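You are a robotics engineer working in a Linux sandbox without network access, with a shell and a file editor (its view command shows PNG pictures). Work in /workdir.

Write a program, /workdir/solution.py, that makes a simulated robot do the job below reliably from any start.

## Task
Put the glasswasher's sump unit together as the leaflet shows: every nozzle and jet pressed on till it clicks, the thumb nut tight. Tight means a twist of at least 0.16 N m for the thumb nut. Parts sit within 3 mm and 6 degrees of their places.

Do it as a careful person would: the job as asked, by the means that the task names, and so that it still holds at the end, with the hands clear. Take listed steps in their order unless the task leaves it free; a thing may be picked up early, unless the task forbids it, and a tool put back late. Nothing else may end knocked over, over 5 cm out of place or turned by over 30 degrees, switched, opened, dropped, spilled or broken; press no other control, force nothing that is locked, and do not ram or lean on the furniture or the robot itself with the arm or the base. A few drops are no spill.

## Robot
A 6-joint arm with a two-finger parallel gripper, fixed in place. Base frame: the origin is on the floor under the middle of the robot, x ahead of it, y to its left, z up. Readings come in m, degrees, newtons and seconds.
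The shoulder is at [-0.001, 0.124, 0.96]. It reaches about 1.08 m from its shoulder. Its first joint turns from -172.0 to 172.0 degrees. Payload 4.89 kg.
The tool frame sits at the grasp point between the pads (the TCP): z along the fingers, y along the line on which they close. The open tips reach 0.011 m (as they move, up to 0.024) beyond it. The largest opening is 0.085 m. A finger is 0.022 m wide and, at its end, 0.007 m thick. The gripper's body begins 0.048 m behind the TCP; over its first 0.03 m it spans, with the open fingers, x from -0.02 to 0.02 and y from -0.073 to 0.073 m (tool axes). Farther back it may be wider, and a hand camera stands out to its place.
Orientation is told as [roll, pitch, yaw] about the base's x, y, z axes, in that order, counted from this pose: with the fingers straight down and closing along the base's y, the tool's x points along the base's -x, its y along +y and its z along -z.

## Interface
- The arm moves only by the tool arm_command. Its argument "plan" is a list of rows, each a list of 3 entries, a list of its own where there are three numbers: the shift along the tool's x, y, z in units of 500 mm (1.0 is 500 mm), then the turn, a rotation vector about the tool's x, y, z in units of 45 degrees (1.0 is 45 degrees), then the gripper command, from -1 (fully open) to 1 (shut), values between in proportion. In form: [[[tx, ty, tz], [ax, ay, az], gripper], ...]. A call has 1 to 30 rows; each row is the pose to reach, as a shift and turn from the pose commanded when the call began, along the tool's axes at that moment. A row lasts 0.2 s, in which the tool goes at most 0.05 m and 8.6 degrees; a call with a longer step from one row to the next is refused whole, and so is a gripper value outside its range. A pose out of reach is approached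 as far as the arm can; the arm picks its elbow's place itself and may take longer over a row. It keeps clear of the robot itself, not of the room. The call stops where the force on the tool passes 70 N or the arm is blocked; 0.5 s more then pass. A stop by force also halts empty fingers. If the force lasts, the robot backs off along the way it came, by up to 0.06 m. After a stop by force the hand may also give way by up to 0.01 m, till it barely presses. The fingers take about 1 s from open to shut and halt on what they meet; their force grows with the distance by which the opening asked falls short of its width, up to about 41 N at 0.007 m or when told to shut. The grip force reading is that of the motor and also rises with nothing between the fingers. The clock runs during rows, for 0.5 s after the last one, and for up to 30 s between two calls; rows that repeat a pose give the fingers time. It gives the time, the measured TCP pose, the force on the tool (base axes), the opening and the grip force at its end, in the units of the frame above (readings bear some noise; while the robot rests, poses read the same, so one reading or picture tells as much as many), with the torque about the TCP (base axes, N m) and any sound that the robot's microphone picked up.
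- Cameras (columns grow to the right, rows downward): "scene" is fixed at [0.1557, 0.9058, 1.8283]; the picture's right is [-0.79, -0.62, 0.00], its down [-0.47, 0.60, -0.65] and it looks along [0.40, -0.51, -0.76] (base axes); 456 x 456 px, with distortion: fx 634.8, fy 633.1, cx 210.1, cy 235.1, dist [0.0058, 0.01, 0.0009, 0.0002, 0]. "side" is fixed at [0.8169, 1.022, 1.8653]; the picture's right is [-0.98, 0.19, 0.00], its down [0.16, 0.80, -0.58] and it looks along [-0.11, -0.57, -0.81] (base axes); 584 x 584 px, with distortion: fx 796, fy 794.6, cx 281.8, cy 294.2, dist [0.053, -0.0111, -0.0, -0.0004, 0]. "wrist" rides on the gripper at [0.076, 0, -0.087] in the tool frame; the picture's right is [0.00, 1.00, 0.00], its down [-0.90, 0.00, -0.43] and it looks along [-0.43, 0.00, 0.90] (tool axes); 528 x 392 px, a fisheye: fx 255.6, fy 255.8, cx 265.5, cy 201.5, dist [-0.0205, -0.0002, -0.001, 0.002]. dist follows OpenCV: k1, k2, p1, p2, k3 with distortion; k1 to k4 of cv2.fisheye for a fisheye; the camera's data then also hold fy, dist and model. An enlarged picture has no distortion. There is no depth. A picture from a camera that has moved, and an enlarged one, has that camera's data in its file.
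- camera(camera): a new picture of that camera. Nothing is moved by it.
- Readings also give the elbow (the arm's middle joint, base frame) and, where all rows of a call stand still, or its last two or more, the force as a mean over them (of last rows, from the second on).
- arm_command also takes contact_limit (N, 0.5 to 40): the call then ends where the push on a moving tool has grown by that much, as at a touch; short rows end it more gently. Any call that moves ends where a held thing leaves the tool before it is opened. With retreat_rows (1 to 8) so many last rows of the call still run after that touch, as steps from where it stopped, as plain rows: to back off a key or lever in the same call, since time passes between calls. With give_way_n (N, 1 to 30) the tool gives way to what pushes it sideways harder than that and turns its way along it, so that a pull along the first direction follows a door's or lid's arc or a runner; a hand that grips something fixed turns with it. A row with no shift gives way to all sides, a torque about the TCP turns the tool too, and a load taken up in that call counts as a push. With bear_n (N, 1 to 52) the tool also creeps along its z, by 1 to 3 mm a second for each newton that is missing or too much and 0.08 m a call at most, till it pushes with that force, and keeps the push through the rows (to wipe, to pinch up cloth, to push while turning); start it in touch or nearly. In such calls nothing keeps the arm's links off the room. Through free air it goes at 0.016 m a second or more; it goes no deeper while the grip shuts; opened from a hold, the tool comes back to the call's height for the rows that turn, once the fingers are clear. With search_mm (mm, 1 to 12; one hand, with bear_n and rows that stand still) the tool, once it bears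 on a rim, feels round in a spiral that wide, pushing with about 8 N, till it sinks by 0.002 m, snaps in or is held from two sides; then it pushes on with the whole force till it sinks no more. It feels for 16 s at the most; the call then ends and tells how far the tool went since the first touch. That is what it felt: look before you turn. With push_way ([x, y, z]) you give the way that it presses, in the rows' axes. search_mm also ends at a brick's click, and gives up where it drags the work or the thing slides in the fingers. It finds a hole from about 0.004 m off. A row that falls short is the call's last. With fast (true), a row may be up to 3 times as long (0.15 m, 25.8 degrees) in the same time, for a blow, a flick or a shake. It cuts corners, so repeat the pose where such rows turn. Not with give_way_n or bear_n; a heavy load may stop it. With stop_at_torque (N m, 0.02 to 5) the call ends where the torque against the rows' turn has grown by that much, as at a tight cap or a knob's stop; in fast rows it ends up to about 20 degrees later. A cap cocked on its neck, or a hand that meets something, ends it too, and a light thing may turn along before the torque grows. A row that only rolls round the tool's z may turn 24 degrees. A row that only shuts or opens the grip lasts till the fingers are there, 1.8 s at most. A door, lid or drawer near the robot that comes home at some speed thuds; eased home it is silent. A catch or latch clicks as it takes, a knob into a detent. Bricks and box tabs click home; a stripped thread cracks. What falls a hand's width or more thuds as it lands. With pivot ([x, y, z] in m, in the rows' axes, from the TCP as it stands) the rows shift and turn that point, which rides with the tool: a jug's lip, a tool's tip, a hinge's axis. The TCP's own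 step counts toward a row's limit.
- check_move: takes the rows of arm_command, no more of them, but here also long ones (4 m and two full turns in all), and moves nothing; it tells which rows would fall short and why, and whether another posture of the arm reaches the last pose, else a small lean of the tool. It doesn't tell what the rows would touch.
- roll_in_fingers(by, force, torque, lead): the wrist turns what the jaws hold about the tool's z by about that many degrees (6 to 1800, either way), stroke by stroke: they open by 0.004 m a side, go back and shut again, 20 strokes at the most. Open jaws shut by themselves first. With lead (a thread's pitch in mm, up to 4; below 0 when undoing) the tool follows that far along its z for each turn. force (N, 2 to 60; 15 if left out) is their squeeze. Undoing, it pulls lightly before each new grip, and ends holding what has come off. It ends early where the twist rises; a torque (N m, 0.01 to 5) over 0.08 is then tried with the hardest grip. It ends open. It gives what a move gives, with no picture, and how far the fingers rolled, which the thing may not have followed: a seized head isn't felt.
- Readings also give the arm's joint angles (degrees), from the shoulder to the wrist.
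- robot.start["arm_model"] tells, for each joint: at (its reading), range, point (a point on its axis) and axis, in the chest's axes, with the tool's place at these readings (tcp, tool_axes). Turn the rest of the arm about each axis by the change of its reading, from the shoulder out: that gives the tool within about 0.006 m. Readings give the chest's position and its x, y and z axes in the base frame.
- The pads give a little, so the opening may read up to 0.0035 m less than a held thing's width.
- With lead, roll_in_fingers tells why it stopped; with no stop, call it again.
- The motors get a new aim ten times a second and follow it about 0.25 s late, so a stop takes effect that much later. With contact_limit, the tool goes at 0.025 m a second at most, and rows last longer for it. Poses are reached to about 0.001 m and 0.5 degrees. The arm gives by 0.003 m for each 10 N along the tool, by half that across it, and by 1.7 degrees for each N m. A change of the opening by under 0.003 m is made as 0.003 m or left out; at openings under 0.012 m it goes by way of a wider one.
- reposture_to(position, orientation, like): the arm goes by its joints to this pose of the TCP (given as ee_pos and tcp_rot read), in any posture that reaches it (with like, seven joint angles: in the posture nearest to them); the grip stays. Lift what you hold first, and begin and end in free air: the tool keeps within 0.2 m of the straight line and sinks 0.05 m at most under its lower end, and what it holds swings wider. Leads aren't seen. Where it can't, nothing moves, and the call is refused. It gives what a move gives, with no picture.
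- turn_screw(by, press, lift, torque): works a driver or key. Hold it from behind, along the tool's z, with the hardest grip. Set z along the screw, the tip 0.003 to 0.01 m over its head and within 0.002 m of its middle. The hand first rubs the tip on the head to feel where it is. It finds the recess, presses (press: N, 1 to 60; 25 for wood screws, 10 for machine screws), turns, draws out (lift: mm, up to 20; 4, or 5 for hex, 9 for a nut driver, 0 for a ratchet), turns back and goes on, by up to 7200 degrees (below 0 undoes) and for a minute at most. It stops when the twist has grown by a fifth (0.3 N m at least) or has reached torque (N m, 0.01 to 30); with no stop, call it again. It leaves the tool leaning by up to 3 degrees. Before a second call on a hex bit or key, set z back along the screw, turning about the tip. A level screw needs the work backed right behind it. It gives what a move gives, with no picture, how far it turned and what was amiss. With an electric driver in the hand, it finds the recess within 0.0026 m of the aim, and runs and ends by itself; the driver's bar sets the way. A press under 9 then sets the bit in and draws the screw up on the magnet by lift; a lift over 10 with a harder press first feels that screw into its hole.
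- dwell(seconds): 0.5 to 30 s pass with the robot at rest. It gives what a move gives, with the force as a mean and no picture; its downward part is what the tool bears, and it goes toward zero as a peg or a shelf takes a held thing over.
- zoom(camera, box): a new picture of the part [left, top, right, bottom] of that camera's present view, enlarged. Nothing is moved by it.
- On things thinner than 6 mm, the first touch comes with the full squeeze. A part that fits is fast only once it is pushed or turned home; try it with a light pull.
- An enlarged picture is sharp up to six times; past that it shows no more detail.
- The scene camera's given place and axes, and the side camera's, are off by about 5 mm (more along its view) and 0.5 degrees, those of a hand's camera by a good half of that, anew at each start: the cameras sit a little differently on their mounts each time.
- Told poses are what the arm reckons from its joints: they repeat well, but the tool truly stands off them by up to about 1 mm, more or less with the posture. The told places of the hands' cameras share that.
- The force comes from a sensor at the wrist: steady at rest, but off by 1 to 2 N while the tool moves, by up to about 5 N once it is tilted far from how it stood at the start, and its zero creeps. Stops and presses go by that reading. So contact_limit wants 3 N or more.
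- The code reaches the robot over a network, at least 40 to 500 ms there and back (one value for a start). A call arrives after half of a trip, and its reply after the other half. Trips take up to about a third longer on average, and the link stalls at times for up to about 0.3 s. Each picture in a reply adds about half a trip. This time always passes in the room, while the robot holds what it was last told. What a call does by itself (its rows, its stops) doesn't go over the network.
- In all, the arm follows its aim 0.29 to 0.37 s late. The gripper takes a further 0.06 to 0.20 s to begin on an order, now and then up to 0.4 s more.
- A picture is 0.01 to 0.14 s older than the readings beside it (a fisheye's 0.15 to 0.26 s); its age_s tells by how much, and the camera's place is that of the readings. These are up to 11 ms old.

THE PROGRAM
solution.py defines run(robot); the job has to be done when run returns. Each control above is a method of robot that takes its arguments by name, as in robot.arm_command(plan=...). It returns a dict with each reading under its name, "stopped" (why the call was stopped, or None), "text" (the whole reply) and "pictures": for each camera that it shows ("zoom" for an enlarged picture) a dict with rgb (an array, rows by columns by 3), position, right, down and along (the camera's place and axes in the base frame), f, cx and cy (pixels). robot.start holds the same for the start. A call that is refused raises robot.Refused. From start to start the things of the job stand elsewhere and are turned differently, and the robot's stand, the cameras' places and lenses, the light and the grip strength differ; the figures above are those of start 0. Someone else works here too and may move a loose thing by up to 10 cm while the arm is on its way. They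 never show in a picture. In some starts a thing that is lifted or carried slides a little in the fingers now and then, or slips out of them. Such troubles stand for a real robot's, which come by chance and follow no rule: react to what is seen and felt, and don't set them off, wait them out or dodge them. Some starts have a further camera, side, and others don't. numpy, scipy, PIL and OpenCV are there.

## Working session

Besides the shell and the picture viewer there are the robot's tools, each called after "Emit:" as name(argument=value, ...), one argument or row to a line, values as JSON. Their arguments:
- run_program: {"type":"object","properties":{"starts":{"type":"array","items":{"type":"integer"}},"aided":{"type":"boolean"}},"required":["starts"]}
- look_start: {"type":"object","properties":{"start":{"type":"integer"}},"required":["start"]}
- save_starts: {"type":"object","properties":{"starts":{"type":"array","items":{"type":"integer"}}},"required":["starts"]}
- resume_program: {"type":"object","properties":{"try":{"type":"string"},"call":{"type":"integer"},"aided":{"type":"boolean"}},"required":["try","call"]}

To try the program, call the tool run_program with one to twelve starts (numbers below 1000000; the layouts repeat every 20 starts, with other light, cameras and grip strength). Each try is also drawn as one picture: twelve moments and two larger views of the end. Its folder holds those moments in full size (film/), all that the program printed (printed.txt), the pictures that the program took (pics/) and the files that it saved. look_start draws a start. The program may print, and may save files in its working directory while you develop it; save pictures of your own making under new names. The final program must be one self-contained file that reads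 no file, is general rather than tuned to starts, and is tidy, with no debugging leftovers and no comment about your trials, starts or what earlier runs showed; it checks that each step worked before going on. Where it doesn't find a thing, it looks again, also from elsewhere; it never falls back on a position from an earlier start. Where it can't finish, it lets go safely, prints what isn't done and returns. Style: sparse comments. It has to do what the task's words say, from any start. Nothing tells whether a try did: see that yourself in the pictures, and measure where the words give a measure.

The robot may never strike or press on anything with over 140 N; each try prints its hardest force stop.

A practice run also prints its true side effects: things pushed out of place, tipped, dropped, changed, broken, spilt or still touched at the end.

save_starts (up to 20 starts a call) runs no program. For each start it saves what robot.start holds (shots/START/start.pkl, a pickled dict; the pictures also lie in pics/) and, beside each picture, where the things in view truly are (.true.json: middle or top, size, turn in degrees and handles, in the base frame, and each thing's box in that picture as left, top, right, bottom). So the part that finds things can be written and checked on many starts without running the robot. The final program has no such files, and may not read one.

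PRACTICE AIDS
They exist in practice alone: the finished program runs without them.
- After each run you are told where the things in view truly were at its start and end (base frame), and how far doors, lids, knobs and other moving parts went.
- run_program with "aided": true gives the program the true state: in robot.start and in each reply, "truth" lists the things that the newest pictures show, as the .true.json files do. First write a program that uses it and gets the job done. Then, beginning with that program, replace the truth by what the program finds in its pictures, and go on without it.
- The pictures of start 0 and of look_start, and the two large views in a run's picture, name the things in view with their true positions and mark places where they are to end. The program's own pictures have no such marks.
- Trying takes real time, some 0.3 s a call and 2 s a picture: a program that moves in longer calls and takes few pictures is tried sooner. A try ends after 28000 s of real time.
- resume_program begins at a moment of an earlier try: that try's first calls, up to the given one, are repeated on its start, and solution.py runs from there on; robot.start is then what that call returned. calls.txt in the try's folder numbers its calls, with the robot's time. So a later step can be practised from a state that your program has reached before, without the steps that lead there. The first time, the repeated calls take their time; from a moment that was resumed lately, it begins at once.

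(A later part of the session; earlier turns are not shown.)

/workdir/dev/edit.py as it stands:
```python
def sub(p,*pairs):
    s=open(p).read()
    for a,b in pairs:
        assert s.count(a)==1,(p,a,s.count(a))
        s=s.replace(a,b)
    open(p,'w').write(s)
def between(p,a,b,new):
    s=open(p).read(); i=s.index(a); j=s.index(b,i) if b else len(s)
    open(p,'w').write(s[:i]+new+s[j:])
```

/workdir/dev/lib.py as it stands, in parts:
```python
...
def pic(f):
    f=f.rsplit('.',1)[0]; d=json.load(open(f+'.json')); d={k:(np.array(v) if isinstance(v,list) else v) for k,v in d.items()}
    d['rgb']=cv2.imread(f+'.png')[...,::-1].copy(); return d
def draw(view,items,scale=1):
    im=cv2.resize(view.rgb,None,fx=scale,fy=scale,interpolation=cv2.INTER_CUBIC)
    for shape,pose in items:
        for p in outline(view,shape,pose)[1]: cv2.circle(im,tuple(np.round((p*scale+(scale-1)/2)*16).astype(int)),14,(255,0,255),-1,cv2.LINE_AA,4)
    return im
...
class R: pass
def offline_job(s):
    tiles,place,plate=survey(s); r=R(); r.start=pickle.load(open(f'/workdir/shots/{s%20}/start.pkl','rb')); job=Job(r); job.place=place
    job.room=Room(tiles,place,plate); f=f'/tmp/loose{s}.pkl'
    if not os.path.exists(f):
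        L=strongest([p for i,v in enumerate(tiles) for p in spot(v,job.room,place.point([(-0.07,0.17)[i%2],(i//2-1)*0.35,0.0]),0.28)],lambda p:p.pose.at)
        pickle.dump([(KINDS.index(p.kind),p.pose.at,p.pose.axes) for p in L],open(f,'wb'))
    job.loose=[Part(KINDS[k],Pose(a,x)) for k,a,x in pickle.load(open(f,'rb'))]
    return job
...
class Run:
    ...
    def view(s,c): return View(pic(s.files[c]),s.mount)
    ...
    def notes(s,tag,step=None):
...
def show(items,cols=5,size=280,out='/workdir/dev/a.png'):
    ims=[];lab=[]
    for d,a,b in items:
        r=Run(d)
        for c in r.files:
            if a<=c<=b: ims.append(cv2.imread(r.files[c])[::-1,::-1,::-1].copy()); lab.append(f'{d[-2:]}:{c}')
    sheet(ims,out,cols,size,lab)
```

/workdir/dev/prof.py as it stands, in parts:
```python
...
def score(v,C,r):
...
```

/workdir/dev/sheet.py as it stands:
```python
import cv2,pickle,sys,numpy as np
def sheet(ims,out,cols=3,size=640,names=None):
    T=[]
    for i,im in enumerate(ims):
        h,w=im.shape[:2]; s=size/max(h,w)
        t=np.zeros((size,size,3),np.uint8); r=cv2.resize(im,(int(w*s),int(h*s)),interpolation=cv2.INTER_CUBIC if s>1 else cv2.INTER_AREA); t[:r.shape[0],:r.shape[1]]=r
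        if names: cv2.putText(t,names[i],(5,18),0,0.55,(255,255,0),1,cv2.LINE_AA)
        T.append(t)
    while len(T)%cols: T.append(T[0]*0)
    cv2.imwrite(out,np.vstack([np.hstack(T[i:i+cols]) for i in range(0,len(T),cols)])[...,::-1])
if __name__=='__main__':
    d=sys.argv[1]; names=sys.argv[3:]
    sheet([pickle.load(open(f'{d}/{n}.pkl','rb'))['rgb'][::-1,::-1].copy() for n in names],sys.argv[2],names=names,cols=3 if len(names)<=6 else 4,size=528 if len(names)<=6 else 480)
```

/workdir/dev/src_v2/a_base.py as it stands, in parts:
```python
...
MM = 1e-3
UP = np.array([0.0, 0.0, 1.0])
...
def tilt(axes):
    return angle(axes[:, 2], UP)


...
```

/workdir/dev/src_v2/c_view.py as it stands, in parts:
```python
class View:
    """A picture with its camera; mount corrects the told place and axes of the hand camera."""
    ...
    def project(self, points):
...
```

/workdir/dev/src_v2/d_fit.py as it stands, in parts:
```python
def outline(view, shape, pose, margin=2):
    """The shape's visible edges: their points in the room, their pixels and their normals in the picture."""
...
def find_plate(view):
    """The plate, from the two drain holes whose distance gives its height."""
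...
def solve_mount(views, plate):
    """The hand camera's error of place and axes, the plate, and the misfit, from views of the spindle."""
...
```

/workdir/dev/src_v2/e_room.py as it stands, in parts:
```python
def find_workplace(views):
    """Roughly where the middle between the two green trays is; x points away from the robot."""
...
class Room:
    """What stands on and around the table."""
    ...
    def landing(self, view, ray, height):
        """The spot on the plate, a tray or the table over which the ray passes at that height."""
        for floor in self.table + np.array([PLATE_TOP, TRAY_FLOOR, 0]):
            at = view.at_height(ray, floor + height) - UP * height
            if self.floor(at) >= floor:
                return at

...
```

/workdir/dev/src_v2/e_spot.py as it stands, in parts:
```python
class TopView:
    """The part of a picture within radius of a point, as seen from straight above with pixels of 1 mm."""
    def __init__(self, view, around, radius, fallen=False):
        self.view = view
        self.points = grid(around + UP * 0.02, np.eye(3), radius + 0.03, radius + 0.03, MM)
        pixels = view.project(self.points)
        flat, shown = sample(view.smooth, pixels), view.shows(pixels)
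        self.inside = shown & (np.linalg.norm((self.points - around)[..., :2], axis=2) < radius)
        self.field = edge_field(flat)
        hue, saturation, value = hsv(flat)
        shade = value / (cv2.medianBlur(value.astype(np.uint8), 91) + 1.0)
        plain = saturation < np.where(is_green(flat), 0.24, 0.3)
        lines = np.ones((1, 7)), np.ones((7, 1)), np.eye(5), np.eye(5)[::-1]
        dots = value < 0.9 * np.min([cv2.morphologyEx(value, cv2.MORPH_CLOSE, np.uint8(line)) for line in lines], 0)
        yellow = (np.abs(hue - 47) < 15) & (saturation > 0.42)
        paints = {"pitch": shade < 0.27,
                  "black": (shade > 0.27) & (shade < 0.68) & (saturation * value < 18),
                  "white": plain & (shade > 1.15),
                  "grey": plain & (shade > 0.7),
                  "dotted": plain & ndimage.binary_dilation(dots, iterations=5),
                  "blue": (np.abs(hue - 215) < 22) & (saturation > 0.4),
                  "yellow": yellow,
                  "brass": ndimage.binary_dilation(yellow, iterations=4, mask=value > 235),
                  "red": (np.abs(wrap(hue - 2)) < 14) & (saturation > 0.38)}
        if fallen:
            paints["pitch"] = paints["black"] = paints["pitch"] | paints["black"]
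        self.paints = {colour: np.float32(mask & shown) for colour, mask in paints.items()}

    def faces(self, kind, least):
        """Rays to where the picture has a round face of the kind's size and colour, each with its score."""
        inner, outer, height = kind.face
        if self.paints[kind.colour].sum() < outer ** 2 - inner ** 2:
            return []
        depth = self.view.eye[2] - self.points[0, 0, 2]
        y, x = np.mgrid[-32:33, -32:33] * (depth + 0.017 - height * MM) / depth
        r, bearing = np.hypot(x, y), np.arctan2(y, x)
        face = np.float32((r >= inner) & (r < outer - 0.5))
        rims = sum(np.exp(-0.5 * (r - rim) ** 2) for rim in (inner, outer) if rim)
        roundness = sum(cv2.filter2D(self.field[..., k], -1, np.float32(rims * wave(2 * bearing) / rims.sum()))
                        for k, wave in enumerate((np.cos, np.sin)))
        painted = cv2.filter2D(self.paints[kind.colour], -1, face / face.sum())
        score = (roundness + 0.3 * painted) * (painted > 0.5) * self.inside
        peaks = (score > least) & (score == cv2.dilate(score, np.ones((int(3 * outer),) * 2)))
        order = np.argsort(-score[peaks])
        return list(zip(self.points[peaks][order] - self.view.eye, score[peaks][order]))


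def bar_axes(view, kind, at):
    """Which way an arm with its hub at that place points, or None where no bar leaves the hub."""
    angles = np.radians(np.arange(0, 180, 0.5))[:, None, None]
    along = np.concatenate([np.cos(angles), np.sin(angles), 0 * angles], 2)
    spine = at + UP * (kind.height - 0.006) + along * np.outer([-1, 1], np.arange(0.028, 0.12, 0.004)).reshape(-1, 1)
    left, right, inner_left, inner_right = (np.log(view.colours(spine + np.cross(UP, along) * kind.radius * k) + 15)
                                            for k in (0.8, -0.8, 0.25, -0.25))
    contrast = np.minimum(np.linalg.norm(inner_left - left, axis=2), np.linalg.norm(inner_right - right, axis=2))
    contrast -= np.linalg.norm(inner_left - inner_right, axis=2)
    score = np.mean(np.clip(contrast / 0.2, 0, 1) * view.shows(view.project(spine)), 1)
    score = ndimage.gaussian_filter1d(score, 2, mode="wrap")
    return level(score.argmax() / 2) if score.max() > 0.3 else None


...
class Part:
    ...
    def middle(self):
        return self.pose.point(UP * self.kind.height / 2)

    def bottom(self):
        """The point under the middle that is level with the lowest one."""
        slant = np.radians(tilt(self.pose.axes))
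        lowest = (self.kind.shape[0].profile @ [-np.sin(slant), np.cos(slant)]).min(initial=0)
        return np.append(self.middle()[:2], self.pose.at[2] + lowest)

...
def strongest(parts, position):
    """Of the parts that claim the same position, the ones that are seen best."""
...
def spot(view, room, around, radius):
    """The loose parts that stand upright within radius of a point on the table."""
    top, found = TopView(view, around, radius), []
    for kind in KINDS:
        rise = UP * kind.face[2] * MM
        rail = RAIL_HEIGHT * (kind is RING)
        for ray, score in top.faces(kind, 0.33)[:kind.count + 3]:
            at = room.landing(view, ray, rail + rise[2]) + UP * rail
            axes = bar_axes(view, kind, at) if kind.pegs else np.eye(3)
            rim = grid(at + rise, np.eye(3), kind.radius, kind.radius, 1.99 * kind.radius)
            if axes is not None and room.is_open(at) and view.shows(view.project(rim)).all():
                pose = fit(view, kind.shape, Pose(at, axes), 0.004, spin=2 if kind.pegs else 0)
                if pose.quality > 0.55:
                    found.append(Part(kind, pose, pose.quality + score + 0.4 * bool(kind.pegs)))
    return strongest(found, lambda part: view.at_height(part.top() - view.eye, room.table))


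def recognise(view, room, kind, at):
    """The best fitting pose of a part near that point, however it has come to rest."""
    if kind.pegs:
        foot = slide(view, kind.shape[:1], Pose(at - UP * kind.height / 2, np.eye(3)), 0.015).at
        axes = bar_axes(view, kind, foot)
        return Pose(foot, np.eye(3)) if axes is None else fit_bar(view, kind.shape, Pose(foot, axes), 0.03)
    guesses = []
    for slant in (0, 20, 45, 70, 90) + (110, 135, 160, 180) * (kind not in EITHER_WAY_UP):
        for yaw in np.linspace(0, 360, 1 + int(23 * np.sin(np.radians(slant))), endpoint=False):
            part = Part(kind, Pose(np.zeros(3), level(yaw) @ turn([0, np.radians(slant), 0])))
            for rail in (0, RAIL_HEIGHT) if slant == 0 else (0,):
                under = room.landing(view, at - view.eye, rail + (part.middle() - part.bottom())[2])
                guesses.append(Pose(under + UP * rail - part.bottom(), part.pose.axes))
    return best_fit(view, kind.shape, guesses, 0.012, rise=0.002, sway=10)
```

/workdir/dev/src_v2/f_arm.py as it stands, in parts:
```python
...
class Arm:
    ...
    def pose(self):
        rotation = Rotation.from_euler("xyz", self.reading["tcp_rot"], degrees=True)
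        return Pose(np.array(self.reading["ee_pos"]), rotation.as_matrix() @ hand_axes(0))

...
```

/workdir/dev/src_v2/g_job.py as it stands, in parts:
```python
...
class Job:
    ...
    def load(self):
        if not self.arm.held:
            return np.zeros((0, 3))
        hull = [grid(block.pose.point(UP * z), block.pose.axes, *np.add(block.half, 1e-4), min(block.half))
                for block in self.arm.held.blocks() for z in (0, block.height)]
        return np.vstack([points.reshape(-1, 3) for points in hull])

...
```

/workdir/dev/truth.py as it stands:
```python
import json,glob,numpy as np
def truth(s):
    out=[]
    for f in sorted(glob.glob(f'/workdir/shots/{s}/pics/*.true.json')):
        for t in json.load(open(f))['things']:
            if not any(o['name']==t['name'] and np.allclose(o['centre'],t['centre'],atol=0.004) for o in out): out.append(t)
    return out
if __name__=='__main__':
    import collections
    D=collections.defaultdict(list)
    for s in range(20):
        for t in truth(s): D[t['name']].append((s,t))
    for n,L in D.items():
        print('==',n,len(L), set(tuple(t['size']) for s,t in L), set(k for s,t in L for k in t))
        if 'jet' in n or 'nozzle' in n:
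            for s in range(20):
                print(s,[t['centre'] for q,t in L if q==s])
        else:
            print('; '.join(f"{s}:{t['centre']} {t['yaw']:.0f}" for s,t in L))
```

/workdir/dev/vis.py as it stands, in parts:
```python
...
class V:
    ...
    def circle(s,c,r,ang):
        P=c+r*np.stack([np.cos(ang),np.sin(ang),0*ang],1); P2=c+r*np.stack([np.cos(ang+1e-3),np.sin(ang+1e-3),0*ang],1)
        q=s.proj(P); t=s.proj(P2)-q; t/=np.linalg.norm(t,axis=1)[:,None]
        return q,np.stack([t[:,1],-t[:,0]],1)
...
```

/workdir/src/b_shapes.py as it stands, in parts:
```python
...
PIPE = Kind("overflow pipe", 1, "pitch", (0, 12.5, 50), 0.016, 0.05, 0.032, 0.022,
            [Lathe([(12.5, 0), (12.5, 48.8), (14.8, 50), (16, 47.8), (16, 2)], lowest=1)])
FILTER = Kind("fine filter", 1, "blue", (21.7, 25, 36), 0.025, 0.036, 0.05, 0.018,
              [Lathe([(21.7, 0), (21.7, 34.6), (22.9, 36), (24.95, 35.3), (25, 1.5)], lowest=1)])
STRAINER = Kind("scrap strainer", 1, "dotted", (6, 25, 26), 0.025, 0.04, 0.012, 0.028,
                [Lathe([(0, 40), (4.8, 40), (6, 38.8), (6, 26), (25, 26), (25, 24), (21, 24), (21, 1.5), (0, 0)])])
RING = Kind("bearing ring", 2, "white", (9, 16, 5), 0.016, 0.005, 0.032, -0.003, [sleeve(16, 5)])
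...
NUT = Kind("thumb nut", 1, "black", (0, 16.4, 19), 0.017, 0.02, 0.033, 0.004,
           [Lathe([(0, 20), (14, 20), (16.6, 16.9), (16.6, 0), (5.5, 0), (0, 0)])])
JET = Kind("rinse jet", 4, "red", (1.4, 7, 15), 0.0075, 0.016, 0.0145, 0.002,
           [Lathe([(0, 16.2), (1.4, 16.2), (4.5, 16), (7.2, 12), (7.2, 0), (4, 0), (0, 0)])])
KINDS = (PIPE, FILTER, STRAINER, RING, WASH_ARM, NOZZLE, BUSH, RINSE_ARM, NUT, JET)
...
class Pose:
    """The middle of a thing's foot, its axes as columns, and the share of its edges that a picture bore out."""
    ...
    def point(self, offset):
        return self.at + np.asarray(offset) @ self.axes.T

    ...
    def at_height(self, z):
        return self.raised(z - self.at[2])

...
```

```bash
cd /workdir && python3 dev/sum.py 029 | cut -c1-1500; cd dev && python3 -c "
from lib import *
show([('029_start43',46,60),('029_start59',46,54),('029_start58',46,56)],6,250)"
```

```text
== 029_start43 37:RETRY DROP overflow pipe 4; 39:!overflow pipe slipped out of the fingers; 76:seen(pipe 0.07 [-8.3 -11.3 -0.0]); 76:!overflow pipe isn't where it was; 99:seen(pipe 0.05 [-8.7 -11.0 0.0]); 99:!overflow pipe isn't where it was; (:seen(pipe) x19); (:!overflowpipeisn'twhereitwas x19) 
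== 029_start55 89:RETRY DROP bearing ring 1; 91:!bearing ring slipped out of the fingers; 111:held(ring 0.8 [1.0 -0.2 -0.9] [3.2 0.7 0.0]); 113:left49.1; 115:left48.8; 225:set(nozzle 24 1 19.3); 240:!fingers didn't get the wash nozzle; 246:!wash nozzle doesn't lie as it seemed; 294:RETRY DROP rinse arm 2; 295:heard: thud; 296:!rinse arm slipped out of the fingers; 349:RETRY DROP thumb nut 6; 350:heard: thud; 351:!thumb nut slipped out of the fingers; 362:RETRY there is no room to take the thumb nut; 375:RETRY there is no room to take the thumb nut; 392:seen(nut 0.21 [-5.5 -1.4 -0.0]); 392:!thumb nut isn't where it was; 490:seen(nut 0.44 [-3.8 -5.6 -0.1]); 490:!thumb nut doesn't lie as it seemed; 504:set(nut -60 3 22.6); 534:nut proud -0.5; 543:RETRY DROP rinse jet 5; 545:!rinse jet slipped out of the fingers; 561:!fingers met something; 566:inspect(jet 0.36 [6.0 7.3 8.0]); 572:!fingers met something; 577:inspect(jet 0.35 [6.4 7.4 8.0]); 581:!rinse jet doesn't lie as it seemed; 618:set(jet 0 0 34.3); 658:set(jet 24 1 18.6); 690:RETRY there is no room to take the rinse jet; 694:RETRY there is no room to take the rinse jet; 761:!rinse jet doesn't lie as it seemed; (:left x4); (:heard:thud x3); (:RETRYthereisnoroomtotakethethumbnut x7); (:seen(nut) x3); (:!fingersmetsomething x10); (:!rinsejetdoesn'tlieasitseemed x3); (:RETRYthereisnoroomtotaketherinsejet x10) 
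== 029_start56 42:RETRY DROP overflow pipe 4; 44:!overflow pipe slipped out of the fingers; 56:!overflow pipe doesn't lie as it seemed; 95:held(filter 0.77 [0.2 -0.0 -6.9] [0.1 0.0 -0.0]); 124:!fine filter didn't go on; 160:!fine filter didn't go on; 161:set(filter 0 0 22.7); 214:RETRY DROP bearing ring 6; 215:heard: thud; 216:!bearing ring slipped out of the fingers; 241:left49.6; 243:left49.4; 260:!hand was held up on its way; 261:!wash arm slipped out of the fingers; 271:RETRY DROP wash arm 6; 272:heard: thud; 273:!wash arm slipped out of the fingers; 298:seen(arm 0.38 [-4.5 2.1 -0.1]); 298:!wash arm isn't where it was; 341:seen(arm 0.34 [-3.7 1.3 -0.1]); 341:!wash arm isn't where it was; 728:!wash arm doesn't lie as it seemed; (:left x4); (:seen(arm) x17); (:!washarmisn'twhereitwas x16) 
== 029_start57 46:left11.8; 78:RETRY DROP scrap strainer 2; 79:heard: thud; 80:!scrap strainer slipped out of the fingers; 121:left50.0; 140:RETRY DROP wash arm 8; 141:heard: thud; 142:!wash arm slipped out of the fingers; 202:seen(arm 0.22 [0.3 -3.4 -0.1]); 202:!wash arm isn't where it was; 256:seen(arm 0.19 [1.5 -5.2 0.0]); 256:!wash arm isn't where it was; (:left x5) 
== 029_start58 38:RETRY DROP overflow pipe 3; 40:!overflow pipe slipped out of the fingers; 62:RETRY there is no room to take the overflow pipe; 81:set(pipe 0 88 34.1); 94:!overflow pipe doesn't lie as it seemed; 97:!overflow pipe doesn't lie as it seemed; 113:set(pipe -56 0 18.9); 146:RETRY DROP fine filter 6; 147:heard: thud; 148:!fine filter slipped out of the fingers; 209:left49.6; 211:left49.3; 228:RETRY DROP wash arm 7; 229:heard: thud; 230:!wash arm slipped out of the fingers; 240:RETRY there is no room to take the wash arm; 250:RETRY there is no room to take the wash arm; (:!overflowpipedoesn'tlieasitseemed x5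); (:left x4); (:RETRYthereisnoroomtotakethewasharm x19) 
== 029_start59 37:RETRY DROP overflow pipe 1; 39:!overflow pipe slipped out of the fingers; 57:seen(pipe 0.15 [3.8 -5.6 -0.0]); 57:!overflow pipe isn't where it was; 78:seen(pipe 0.35 [0.4 0.7 0.0]); 78:!overflow pipe isn't where it was; (:seen(pipe) x7); (:!overflowpipeisn'twhereitwas x7) 
```

View /workdir/dev/a.png

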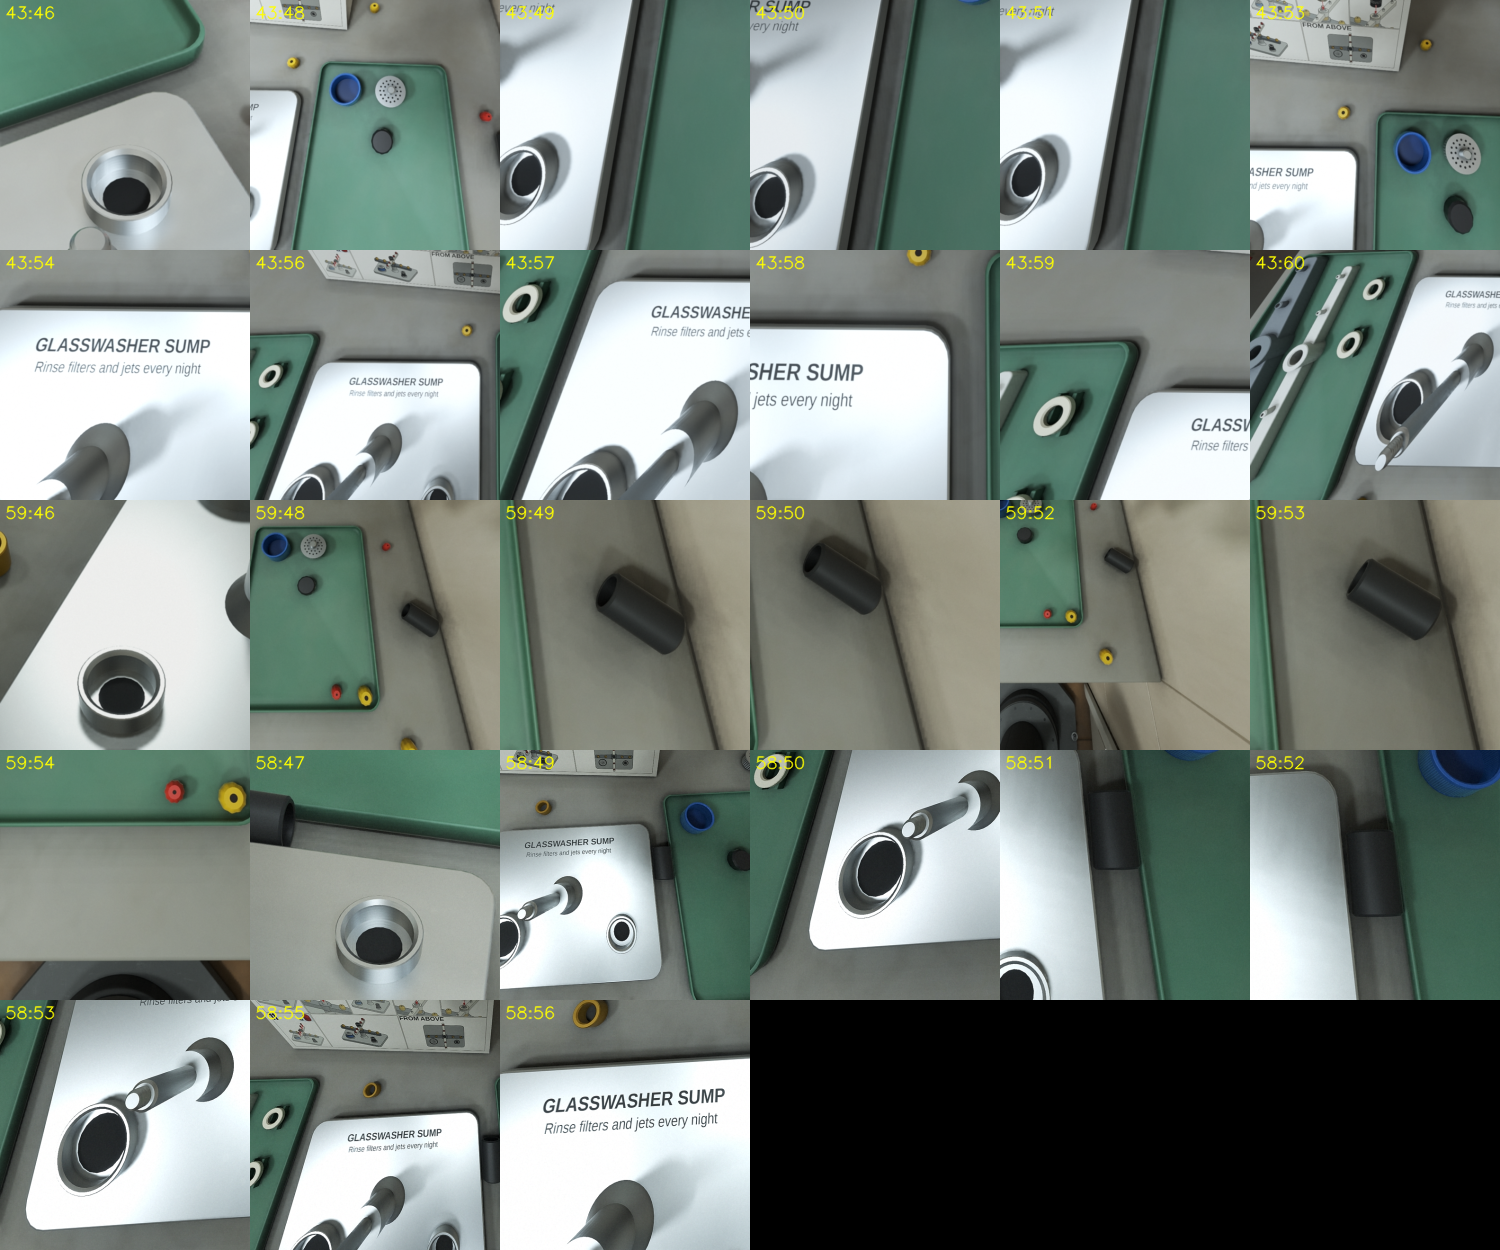

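```bash
cd /workdir && cat >> dev/lib.py <<'EOF'

def job_from_run(d):
    r=Run(d); s=int(d.split('start')[1]); rb=R(); rb.start=pickle.load(open(f'/workdir/shots/{s%20}/start.pkl','rb')); job=Job(rb)
    f=f'/tmp/job_{d}.pkl'; cs=sorted(r.files)
    c0=next(r.notes('misfit'))[0]; tiles=[r.view(c) for c in cs if c>c0][:6] if True else None
    if not os.path.exists(f):
        place=find_workplace([View(pic(f'/workdir/runs/{d}/pics/000_{c}.png')) for c in('scene','wrist')])
        plate=find_plate(View(pic(r.files[cs[0]])))
        _,plate,_=solve_mount([View(pic(r.files[c])) for c in cs[1:] if c<=c0],plate); place.at[2]=plate.at[2]
        room=Room(tiles,place,plate)
        L=strongest([p for i,v in enumerate(tiles) for p in spot(v,room,place.point([(-0.07,0.17)[i%2],(i//2-1)*0.35,0.0]),0.28)],lambda p:p.pose.at)
        pickle.dump(((place.at,place.axes),(plate.at,plate.axes),[(KINDS.index(p.kind),p.pose.at,p.pose.axes) for p in L]),open(f,'wb'))
    place,plate,L=pickle.load(open(f,'rb')); job.place=Pose(*place); job.room=Room(tiles,job.place,Pose(*plate))
    job.loose=[Part(KINDS[k],Pose(a,x)) for k,a,x in L]; job.tiles=tiles
    return r,job
def wide_views(r,a,b):
    out=[]; prev=None
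    for l in r.L:
        if l[0]=='#': continue
        c=int(l.split()[0])
        if a<=c<=b and c in r.files and prev not in r.files:
            v=r.view(c)
            if v.rgb.shape[0]/2/v.focal[0]>0.33: out.append((c,v))
        prev=c
    return out
EOF
sed -i 's/tiles=\[r.view(c) for c in cs if c>c0\]\[:6\] if True else None/tiles=[r.view(c) for c in [c for c in cs if c>c0][:6]]/' dev/lib.py
cd dev && python3 - <<'EOF'
from edit import *
between('/workdir/src/e_spot.py','    def faces(self, kind, least):','def bar_axes','''    def mean(self, paint, mask):
        return cv2.filter2D(self.paints[paint], -1, np.float32(mask / mask.sum()))

    def peaks(self, score, least, spacing):
        """Rays to the peaks of a score, the best first, each with its height."""
        peaks = (score > least) & (score == cv2.dilate(score, np.ones((int(spacing),) * 2))) & self.inside
        order = np.argsort(-score[peaks])
        return list(zip(self.points[peaks][order] - self.view.eye, score[peaks][order]))

    def faces(self, kind):
        """How much each place looks like a round face of the kind's size and colour."""
        inner, outer, height = kind.face
        depth = self.view.eye[2] - self.points[0, 0, 2]
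        y, x = np.mgrid[-32:33, -32:33] * (depth + 0.017 - height * MM) / depth
        r, bearing = np.hypot(x, y), np.arctan2(y, x)
        rims = sum(np.exp(-0.5 * (r - rim) ** 2) for rim in (inner, outer) if rim)
        roundness = sum(cv2.filter2D(self.field[..., k], -1, np.float32(rims * wave(2 * bearing) / rims.sum()))
                        for k, wave in enumerate((np.cos, np.sin)))
        painted = self.mean(kind.colour, (r >= inner) & (r < outer - 0.5))
        return (roundness + 0.3 * painted) * (painted > 0.5)

    def patches(self, kind):
        """How much each place looks like a lone patch of the kind's size and colour, of whatever outline."""
        r, span = np.hypot(*np.mgrid[-45:46, -45:46]) * MM, kind.span()
        return self.mean(kind.colour, r < 0.8 * span) - 1.5 * self.mean(kind.colour, (r > span) & (r < span + 0.012))


''')
sub('/workdir/src/e_spot.py',("top.faces(kind, 0.33)[:kind.count + 3]","top.peaks(top.faces(kind), 0.33, 3 * kind.face[1])[:kind.count + 3]"))
EOF
cat > t_blob.py <<'EOF'
from lib import *
cases=[('029_start43',48,76,PIPE),('029_start59',48,60,PIPE),('029_start58',48,62,PIPE),('029_start56',45,56,PIPE),('029_start55',352,392,NUT),('029_start55',92,105,RING),('029_start56',217,232,RING),('029_start57',81,95,STRAINER),('029_start58',149,165,FILTER),('029_start55',546,560,JET)]
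ims=[];lab=[]
for d,a,b,kind in cases:
    r,job=job_from_run(d)
    for c,v in wide_views(r,a,b)[:4]:
        mid=v.at_height(v.axes[2],job.room.table)
        top=TopView(v,mid,0.24,True); f,p=top.faces(kind),top.patches(kind)
        im=v.rgb.copy()
        for sc,col,least,dy in((f,(255,0,255),0.25,0),(p,(255,255,0),0.15,22)):
            for ray,s in top.peaks(sc,least,2*kind.span()/MM)[:6]:
                px=v.project(v.eye+ray).astype(int); cv2.circle(im,tuple(px),4,col,-1); cv2.putText(im,f'{s:.2f}',(px[0]+6,px[1]+dy),0,0.8,col,2)
        ims.append(im);lab.append(f'{d[-2:]}:{c} {kind.name}')
sheet(ims,'a.png',6,300,lab)
EOF
python3 t_blob.py
```

```text
(no output)
```

View /workdir/dev/a.png

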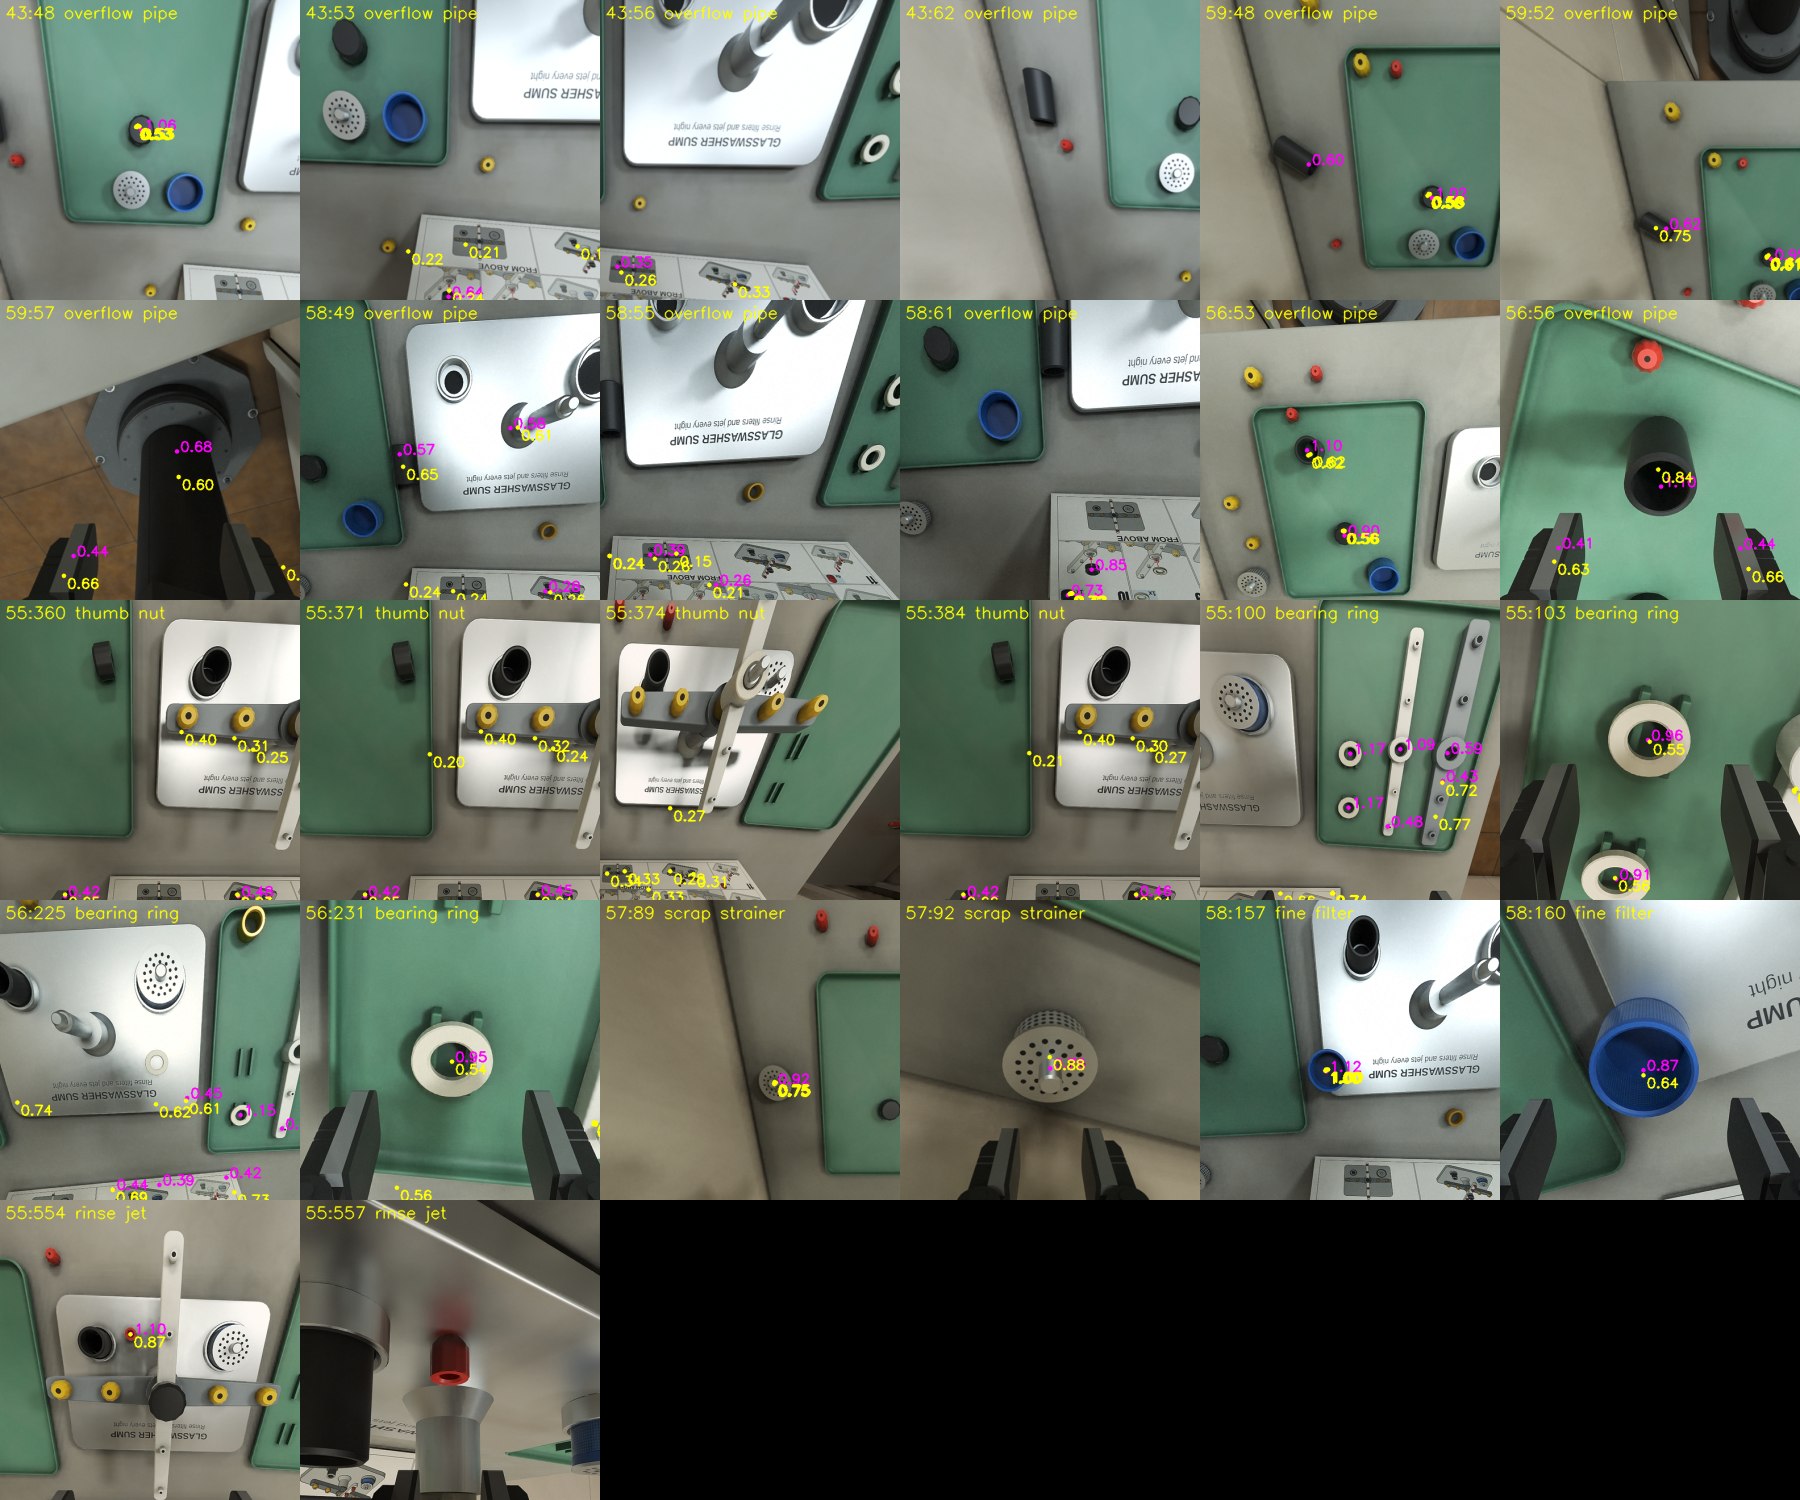

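```bash
cd /workdir/dev && python3 - <<'EOF'
from edit import *
sub('/workdir/src/e_spot.py',
('''        return self.mean(kind.colour, r < 0.8 * span) - 1.5 * self.mean(kind.colour, (r > span) & (r < span + 0.012))
''','''        core, around = np.maximum(1 - (r / span) ** 2, 0), (r > span) & (r < span + 0.012)
        return self.mean(kind.colour, core) - 1.5 * self.mean(kind.colour, around)
'''),
('''            paints["pitch"] = paints["black"] = paints["pitch"] | paints["black"]
''','''            paints["pitch"] = paints["black"] = paints["pitch"] | paints["black"]
            paints["white"] = paints["grey"]
'''))
sub('t_blob.py',("mid=v.at_height(v.axes[2],job.room.table)","mid=v.at_height(v.ray(np.array(v.rgb.shape[1::-1])/2),job.room.table)"),("[:4]:","[:4]:\n        if v.eye[2]<1: continue"))
EOF
python3 t_blob.py
```

```text
(no output)
```

View /workdir/dev/a.png

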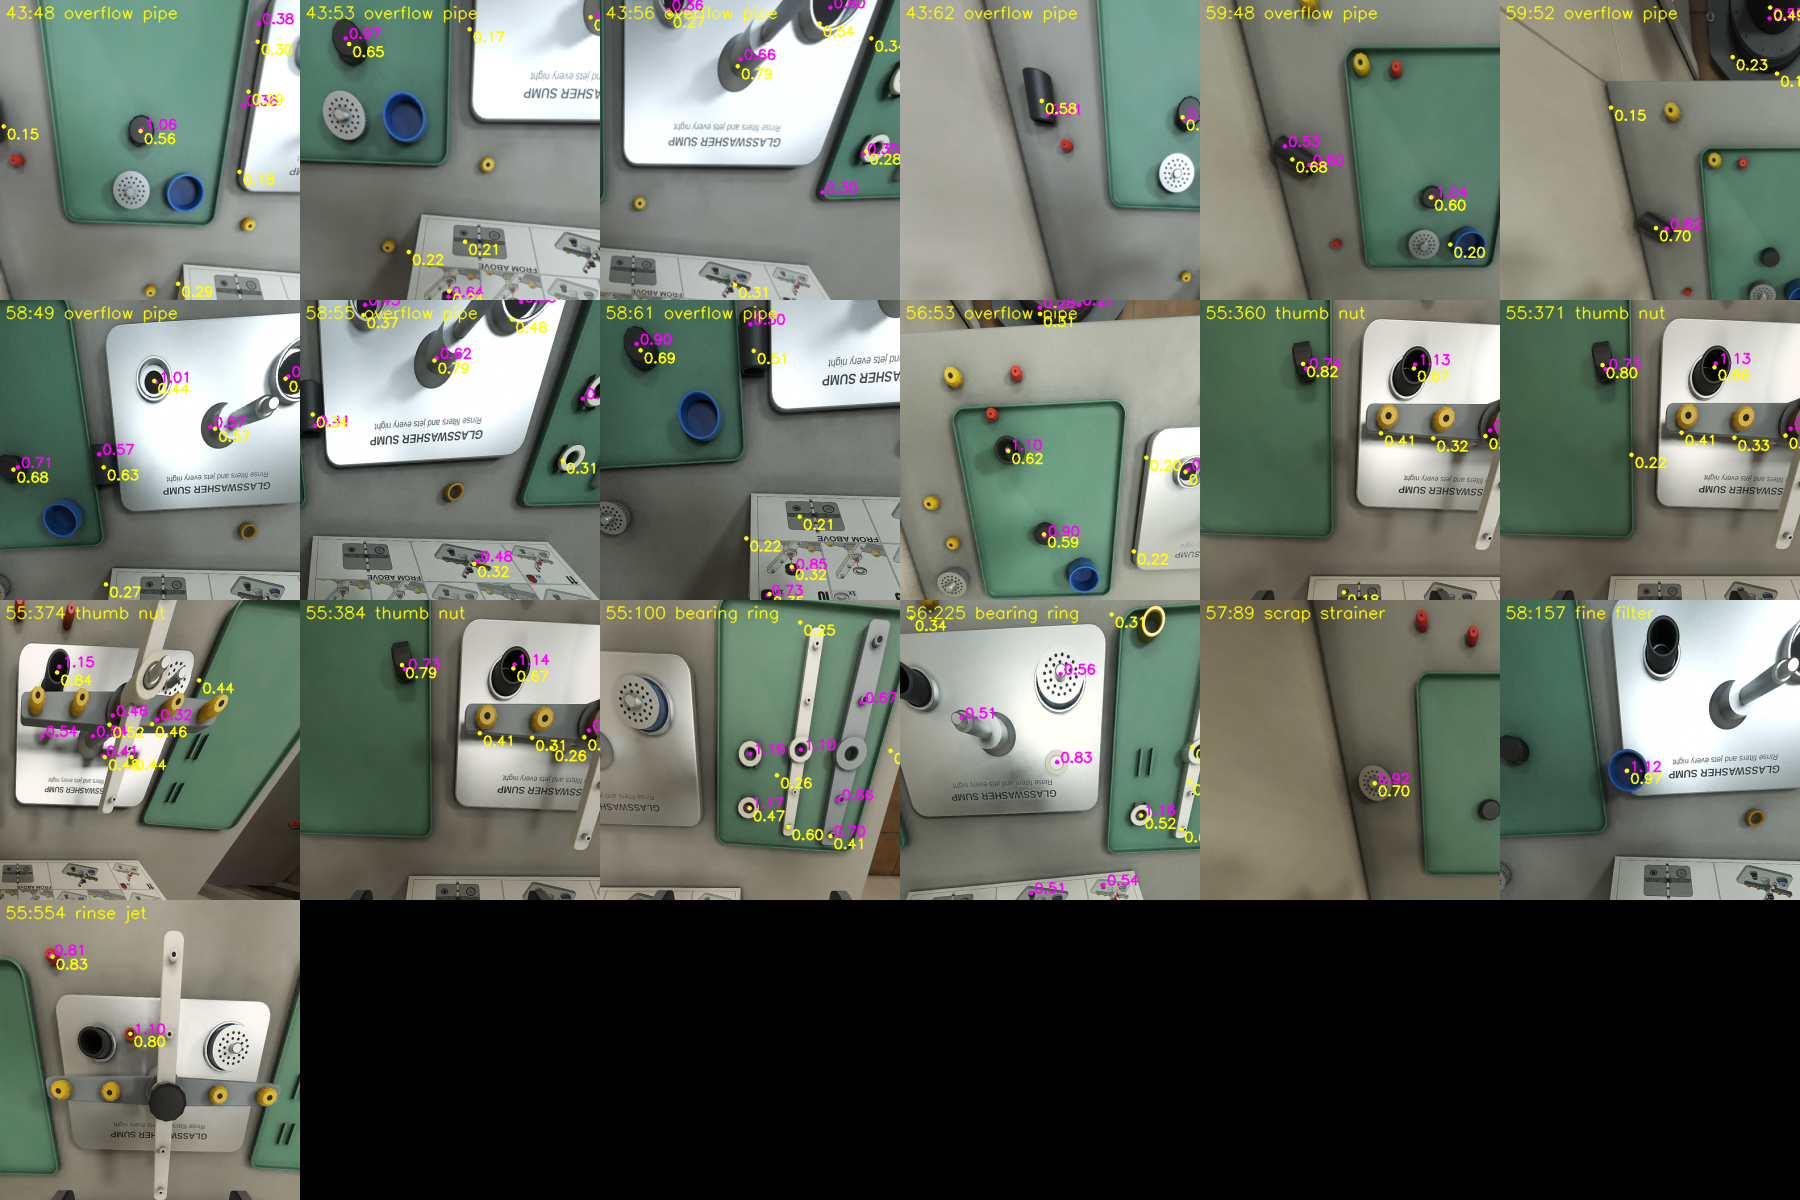

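```bash
cd /workdir/dev && python3 - <<'EOF'
from edit import *
sub('/workdir/src/e_spot.py',
("        for yaw in np.linspace(0, 360, 1 + int(23 * np.sin(np.radians(slant))), endpoint=False):\n",
 "        count = 1 + 2 * int(np.sin(np.radians(slant)) * max(kind.span() / 0.0015, 11.5))\n        for yaw in np.linspace(0, 360, count, endpoint=False):\n"))
EOF
cat > t_rec.py <<'EOF'
from lib import *
import time
cases=[('029_start43',62,[63,64],PIPE),('029_start43',48,[49,50],PIPE),('029_start43',56,[57],PIPE),('029_start59',48,[49,50],PIPE),('029_start59',52,[53],PIPE),('029_start58',49,[50,51,52],PIPE),('029_start58',61,[62],PIPE),('029_start55',360,[361],NUT),('029_start55',384,[385],NUT),('029_start55',374,[375],NUT),('029_start56',225,[225],RING),('029_start57',89,[90],STRAINER),('029_start58',157,[158],FILTER),('029_start55',554,[555],JET)]
ims=[];lab=[]
for d,w,cs,kind in cases:
    r,job=job_from_run(d); v=r.view(w); room=job.room
    mid=v.at_height(v.ray(np.array(v.rgb.shape[1::-1])/2),room.table)
    top=TopView(v,mid,0.24,True); cand=top.peaks(np.maximum(top.patches(kind),top.faces(kind)-0.3),0.15,2*kind.span()/MM)
    cand=[(room.landing(v,ray,kind.height/2)+UP*kind.height/2,s) for ray,s in cand]
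    for c in cs:
        if c not in r.files: continue
        z=r.view(c); at,s=min(cand,key=lambda a:np.linalg.norm(z.project(a[0])-np.array(z.rgb.shape[1::-1])/2))
        t=time.time(); p=recognise(z,room,kind,at); P=Part(kind,p)
        print(d[-2:],c,kind.name,f's={s:.2f} q={p.quality:.2f} tilt={tilt(p.axes):.0f}',np.round((P.middle()-at)*1000),round((P.bottom()[2]-room.table)*1000,1),f'{time.time()-t:.1f}s')
        ims.append(draw(z,[(kind.shape,p)]));lab.append(f'{d[-2:]}:{c} {p.quality:.2f}')
sheet(ims,'a.png',7,260,lab)
EOF
python3 t_rec.py
```

```text
43 63 overflow pipe s=0.58 q=0.64 tilt=88 [-5. -5. -9.] -0.7 0.9s
43 64 overflow pipe s=0.58 q=0.62 tilt=88 [-5. -5. -9.] -0.7 0.9s
43 49 overflow pipe s=0.29 q=0.57 tilt=100 [-11.  -1.  -9.] -3.6 0.7s
43 50 overflow pipe s=0.29 q=0.59 tilt=100 [-11.  -1.  -9.] -3.4 0.8s
43 57 overflow pipe s=0.22 q=0.40 tilt=44 [-2.  7.  2.] 21.7 0.8s
59 49 overflow pipe s=0.68 q=0.49 tilt=70 [-3.  5. -2.] -0.5 0.9s
59 50 overflow pipe s=0.68 q=0.65 tilt=92 [-1.  4. -9.] -0.3 0.9s
59 53 overflow pipe s=0.70 q=0.66 tilt=92 [-1. -2. -9.] -0.5 0.8s
58 50 overflow pipe s=0.55 q=0.47 tilt=91 [-4. 14. -9.] 21.6 0.8s
58 51 overflow pipe s=0.63 q=0.47 tilt=88 [-5. -0. -9.] -0.4 0.7s
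58 52 overflow pipe s=0.63 q=0.47 tilt=88 [-5. -1. -9.] -0.9 0.8s
58 62 overflow pipe s=0.17 q=0.27 tilt=2 [ -8. -10.   8.] 7.5 1.1s
55 361 thumb nut s=0.82 q=0.59 tilt=88 [3. 5. 6.] 4.9 0.9s
55 385 thumb nut s=0.79 q=0.56 tilt=88 [3. 6. 6.] 5.0 0.8s
55 375 thumb nut s=0.29 q=0.36 tilt=85 [1. 9. 7.] -0.5 0.8s
56 225 bearing ring s=0.53 q=0.93 tilt=14 [ 0. -1.  5.] 23.7 0.6s
57 90 scrap strainer s=0.70 q=0.81 tilt=0 [ 0.  2. -0.] -0.0 1.1s
58 158 fine filter s=0.97 q=0.91 tilt=0 [-0.  2.  0.] 22.1 0.7s
55 555 rinse jet s=0.80 q=0.90 tilt=176 [0. 0. 0.] 21.7 0.6s
```

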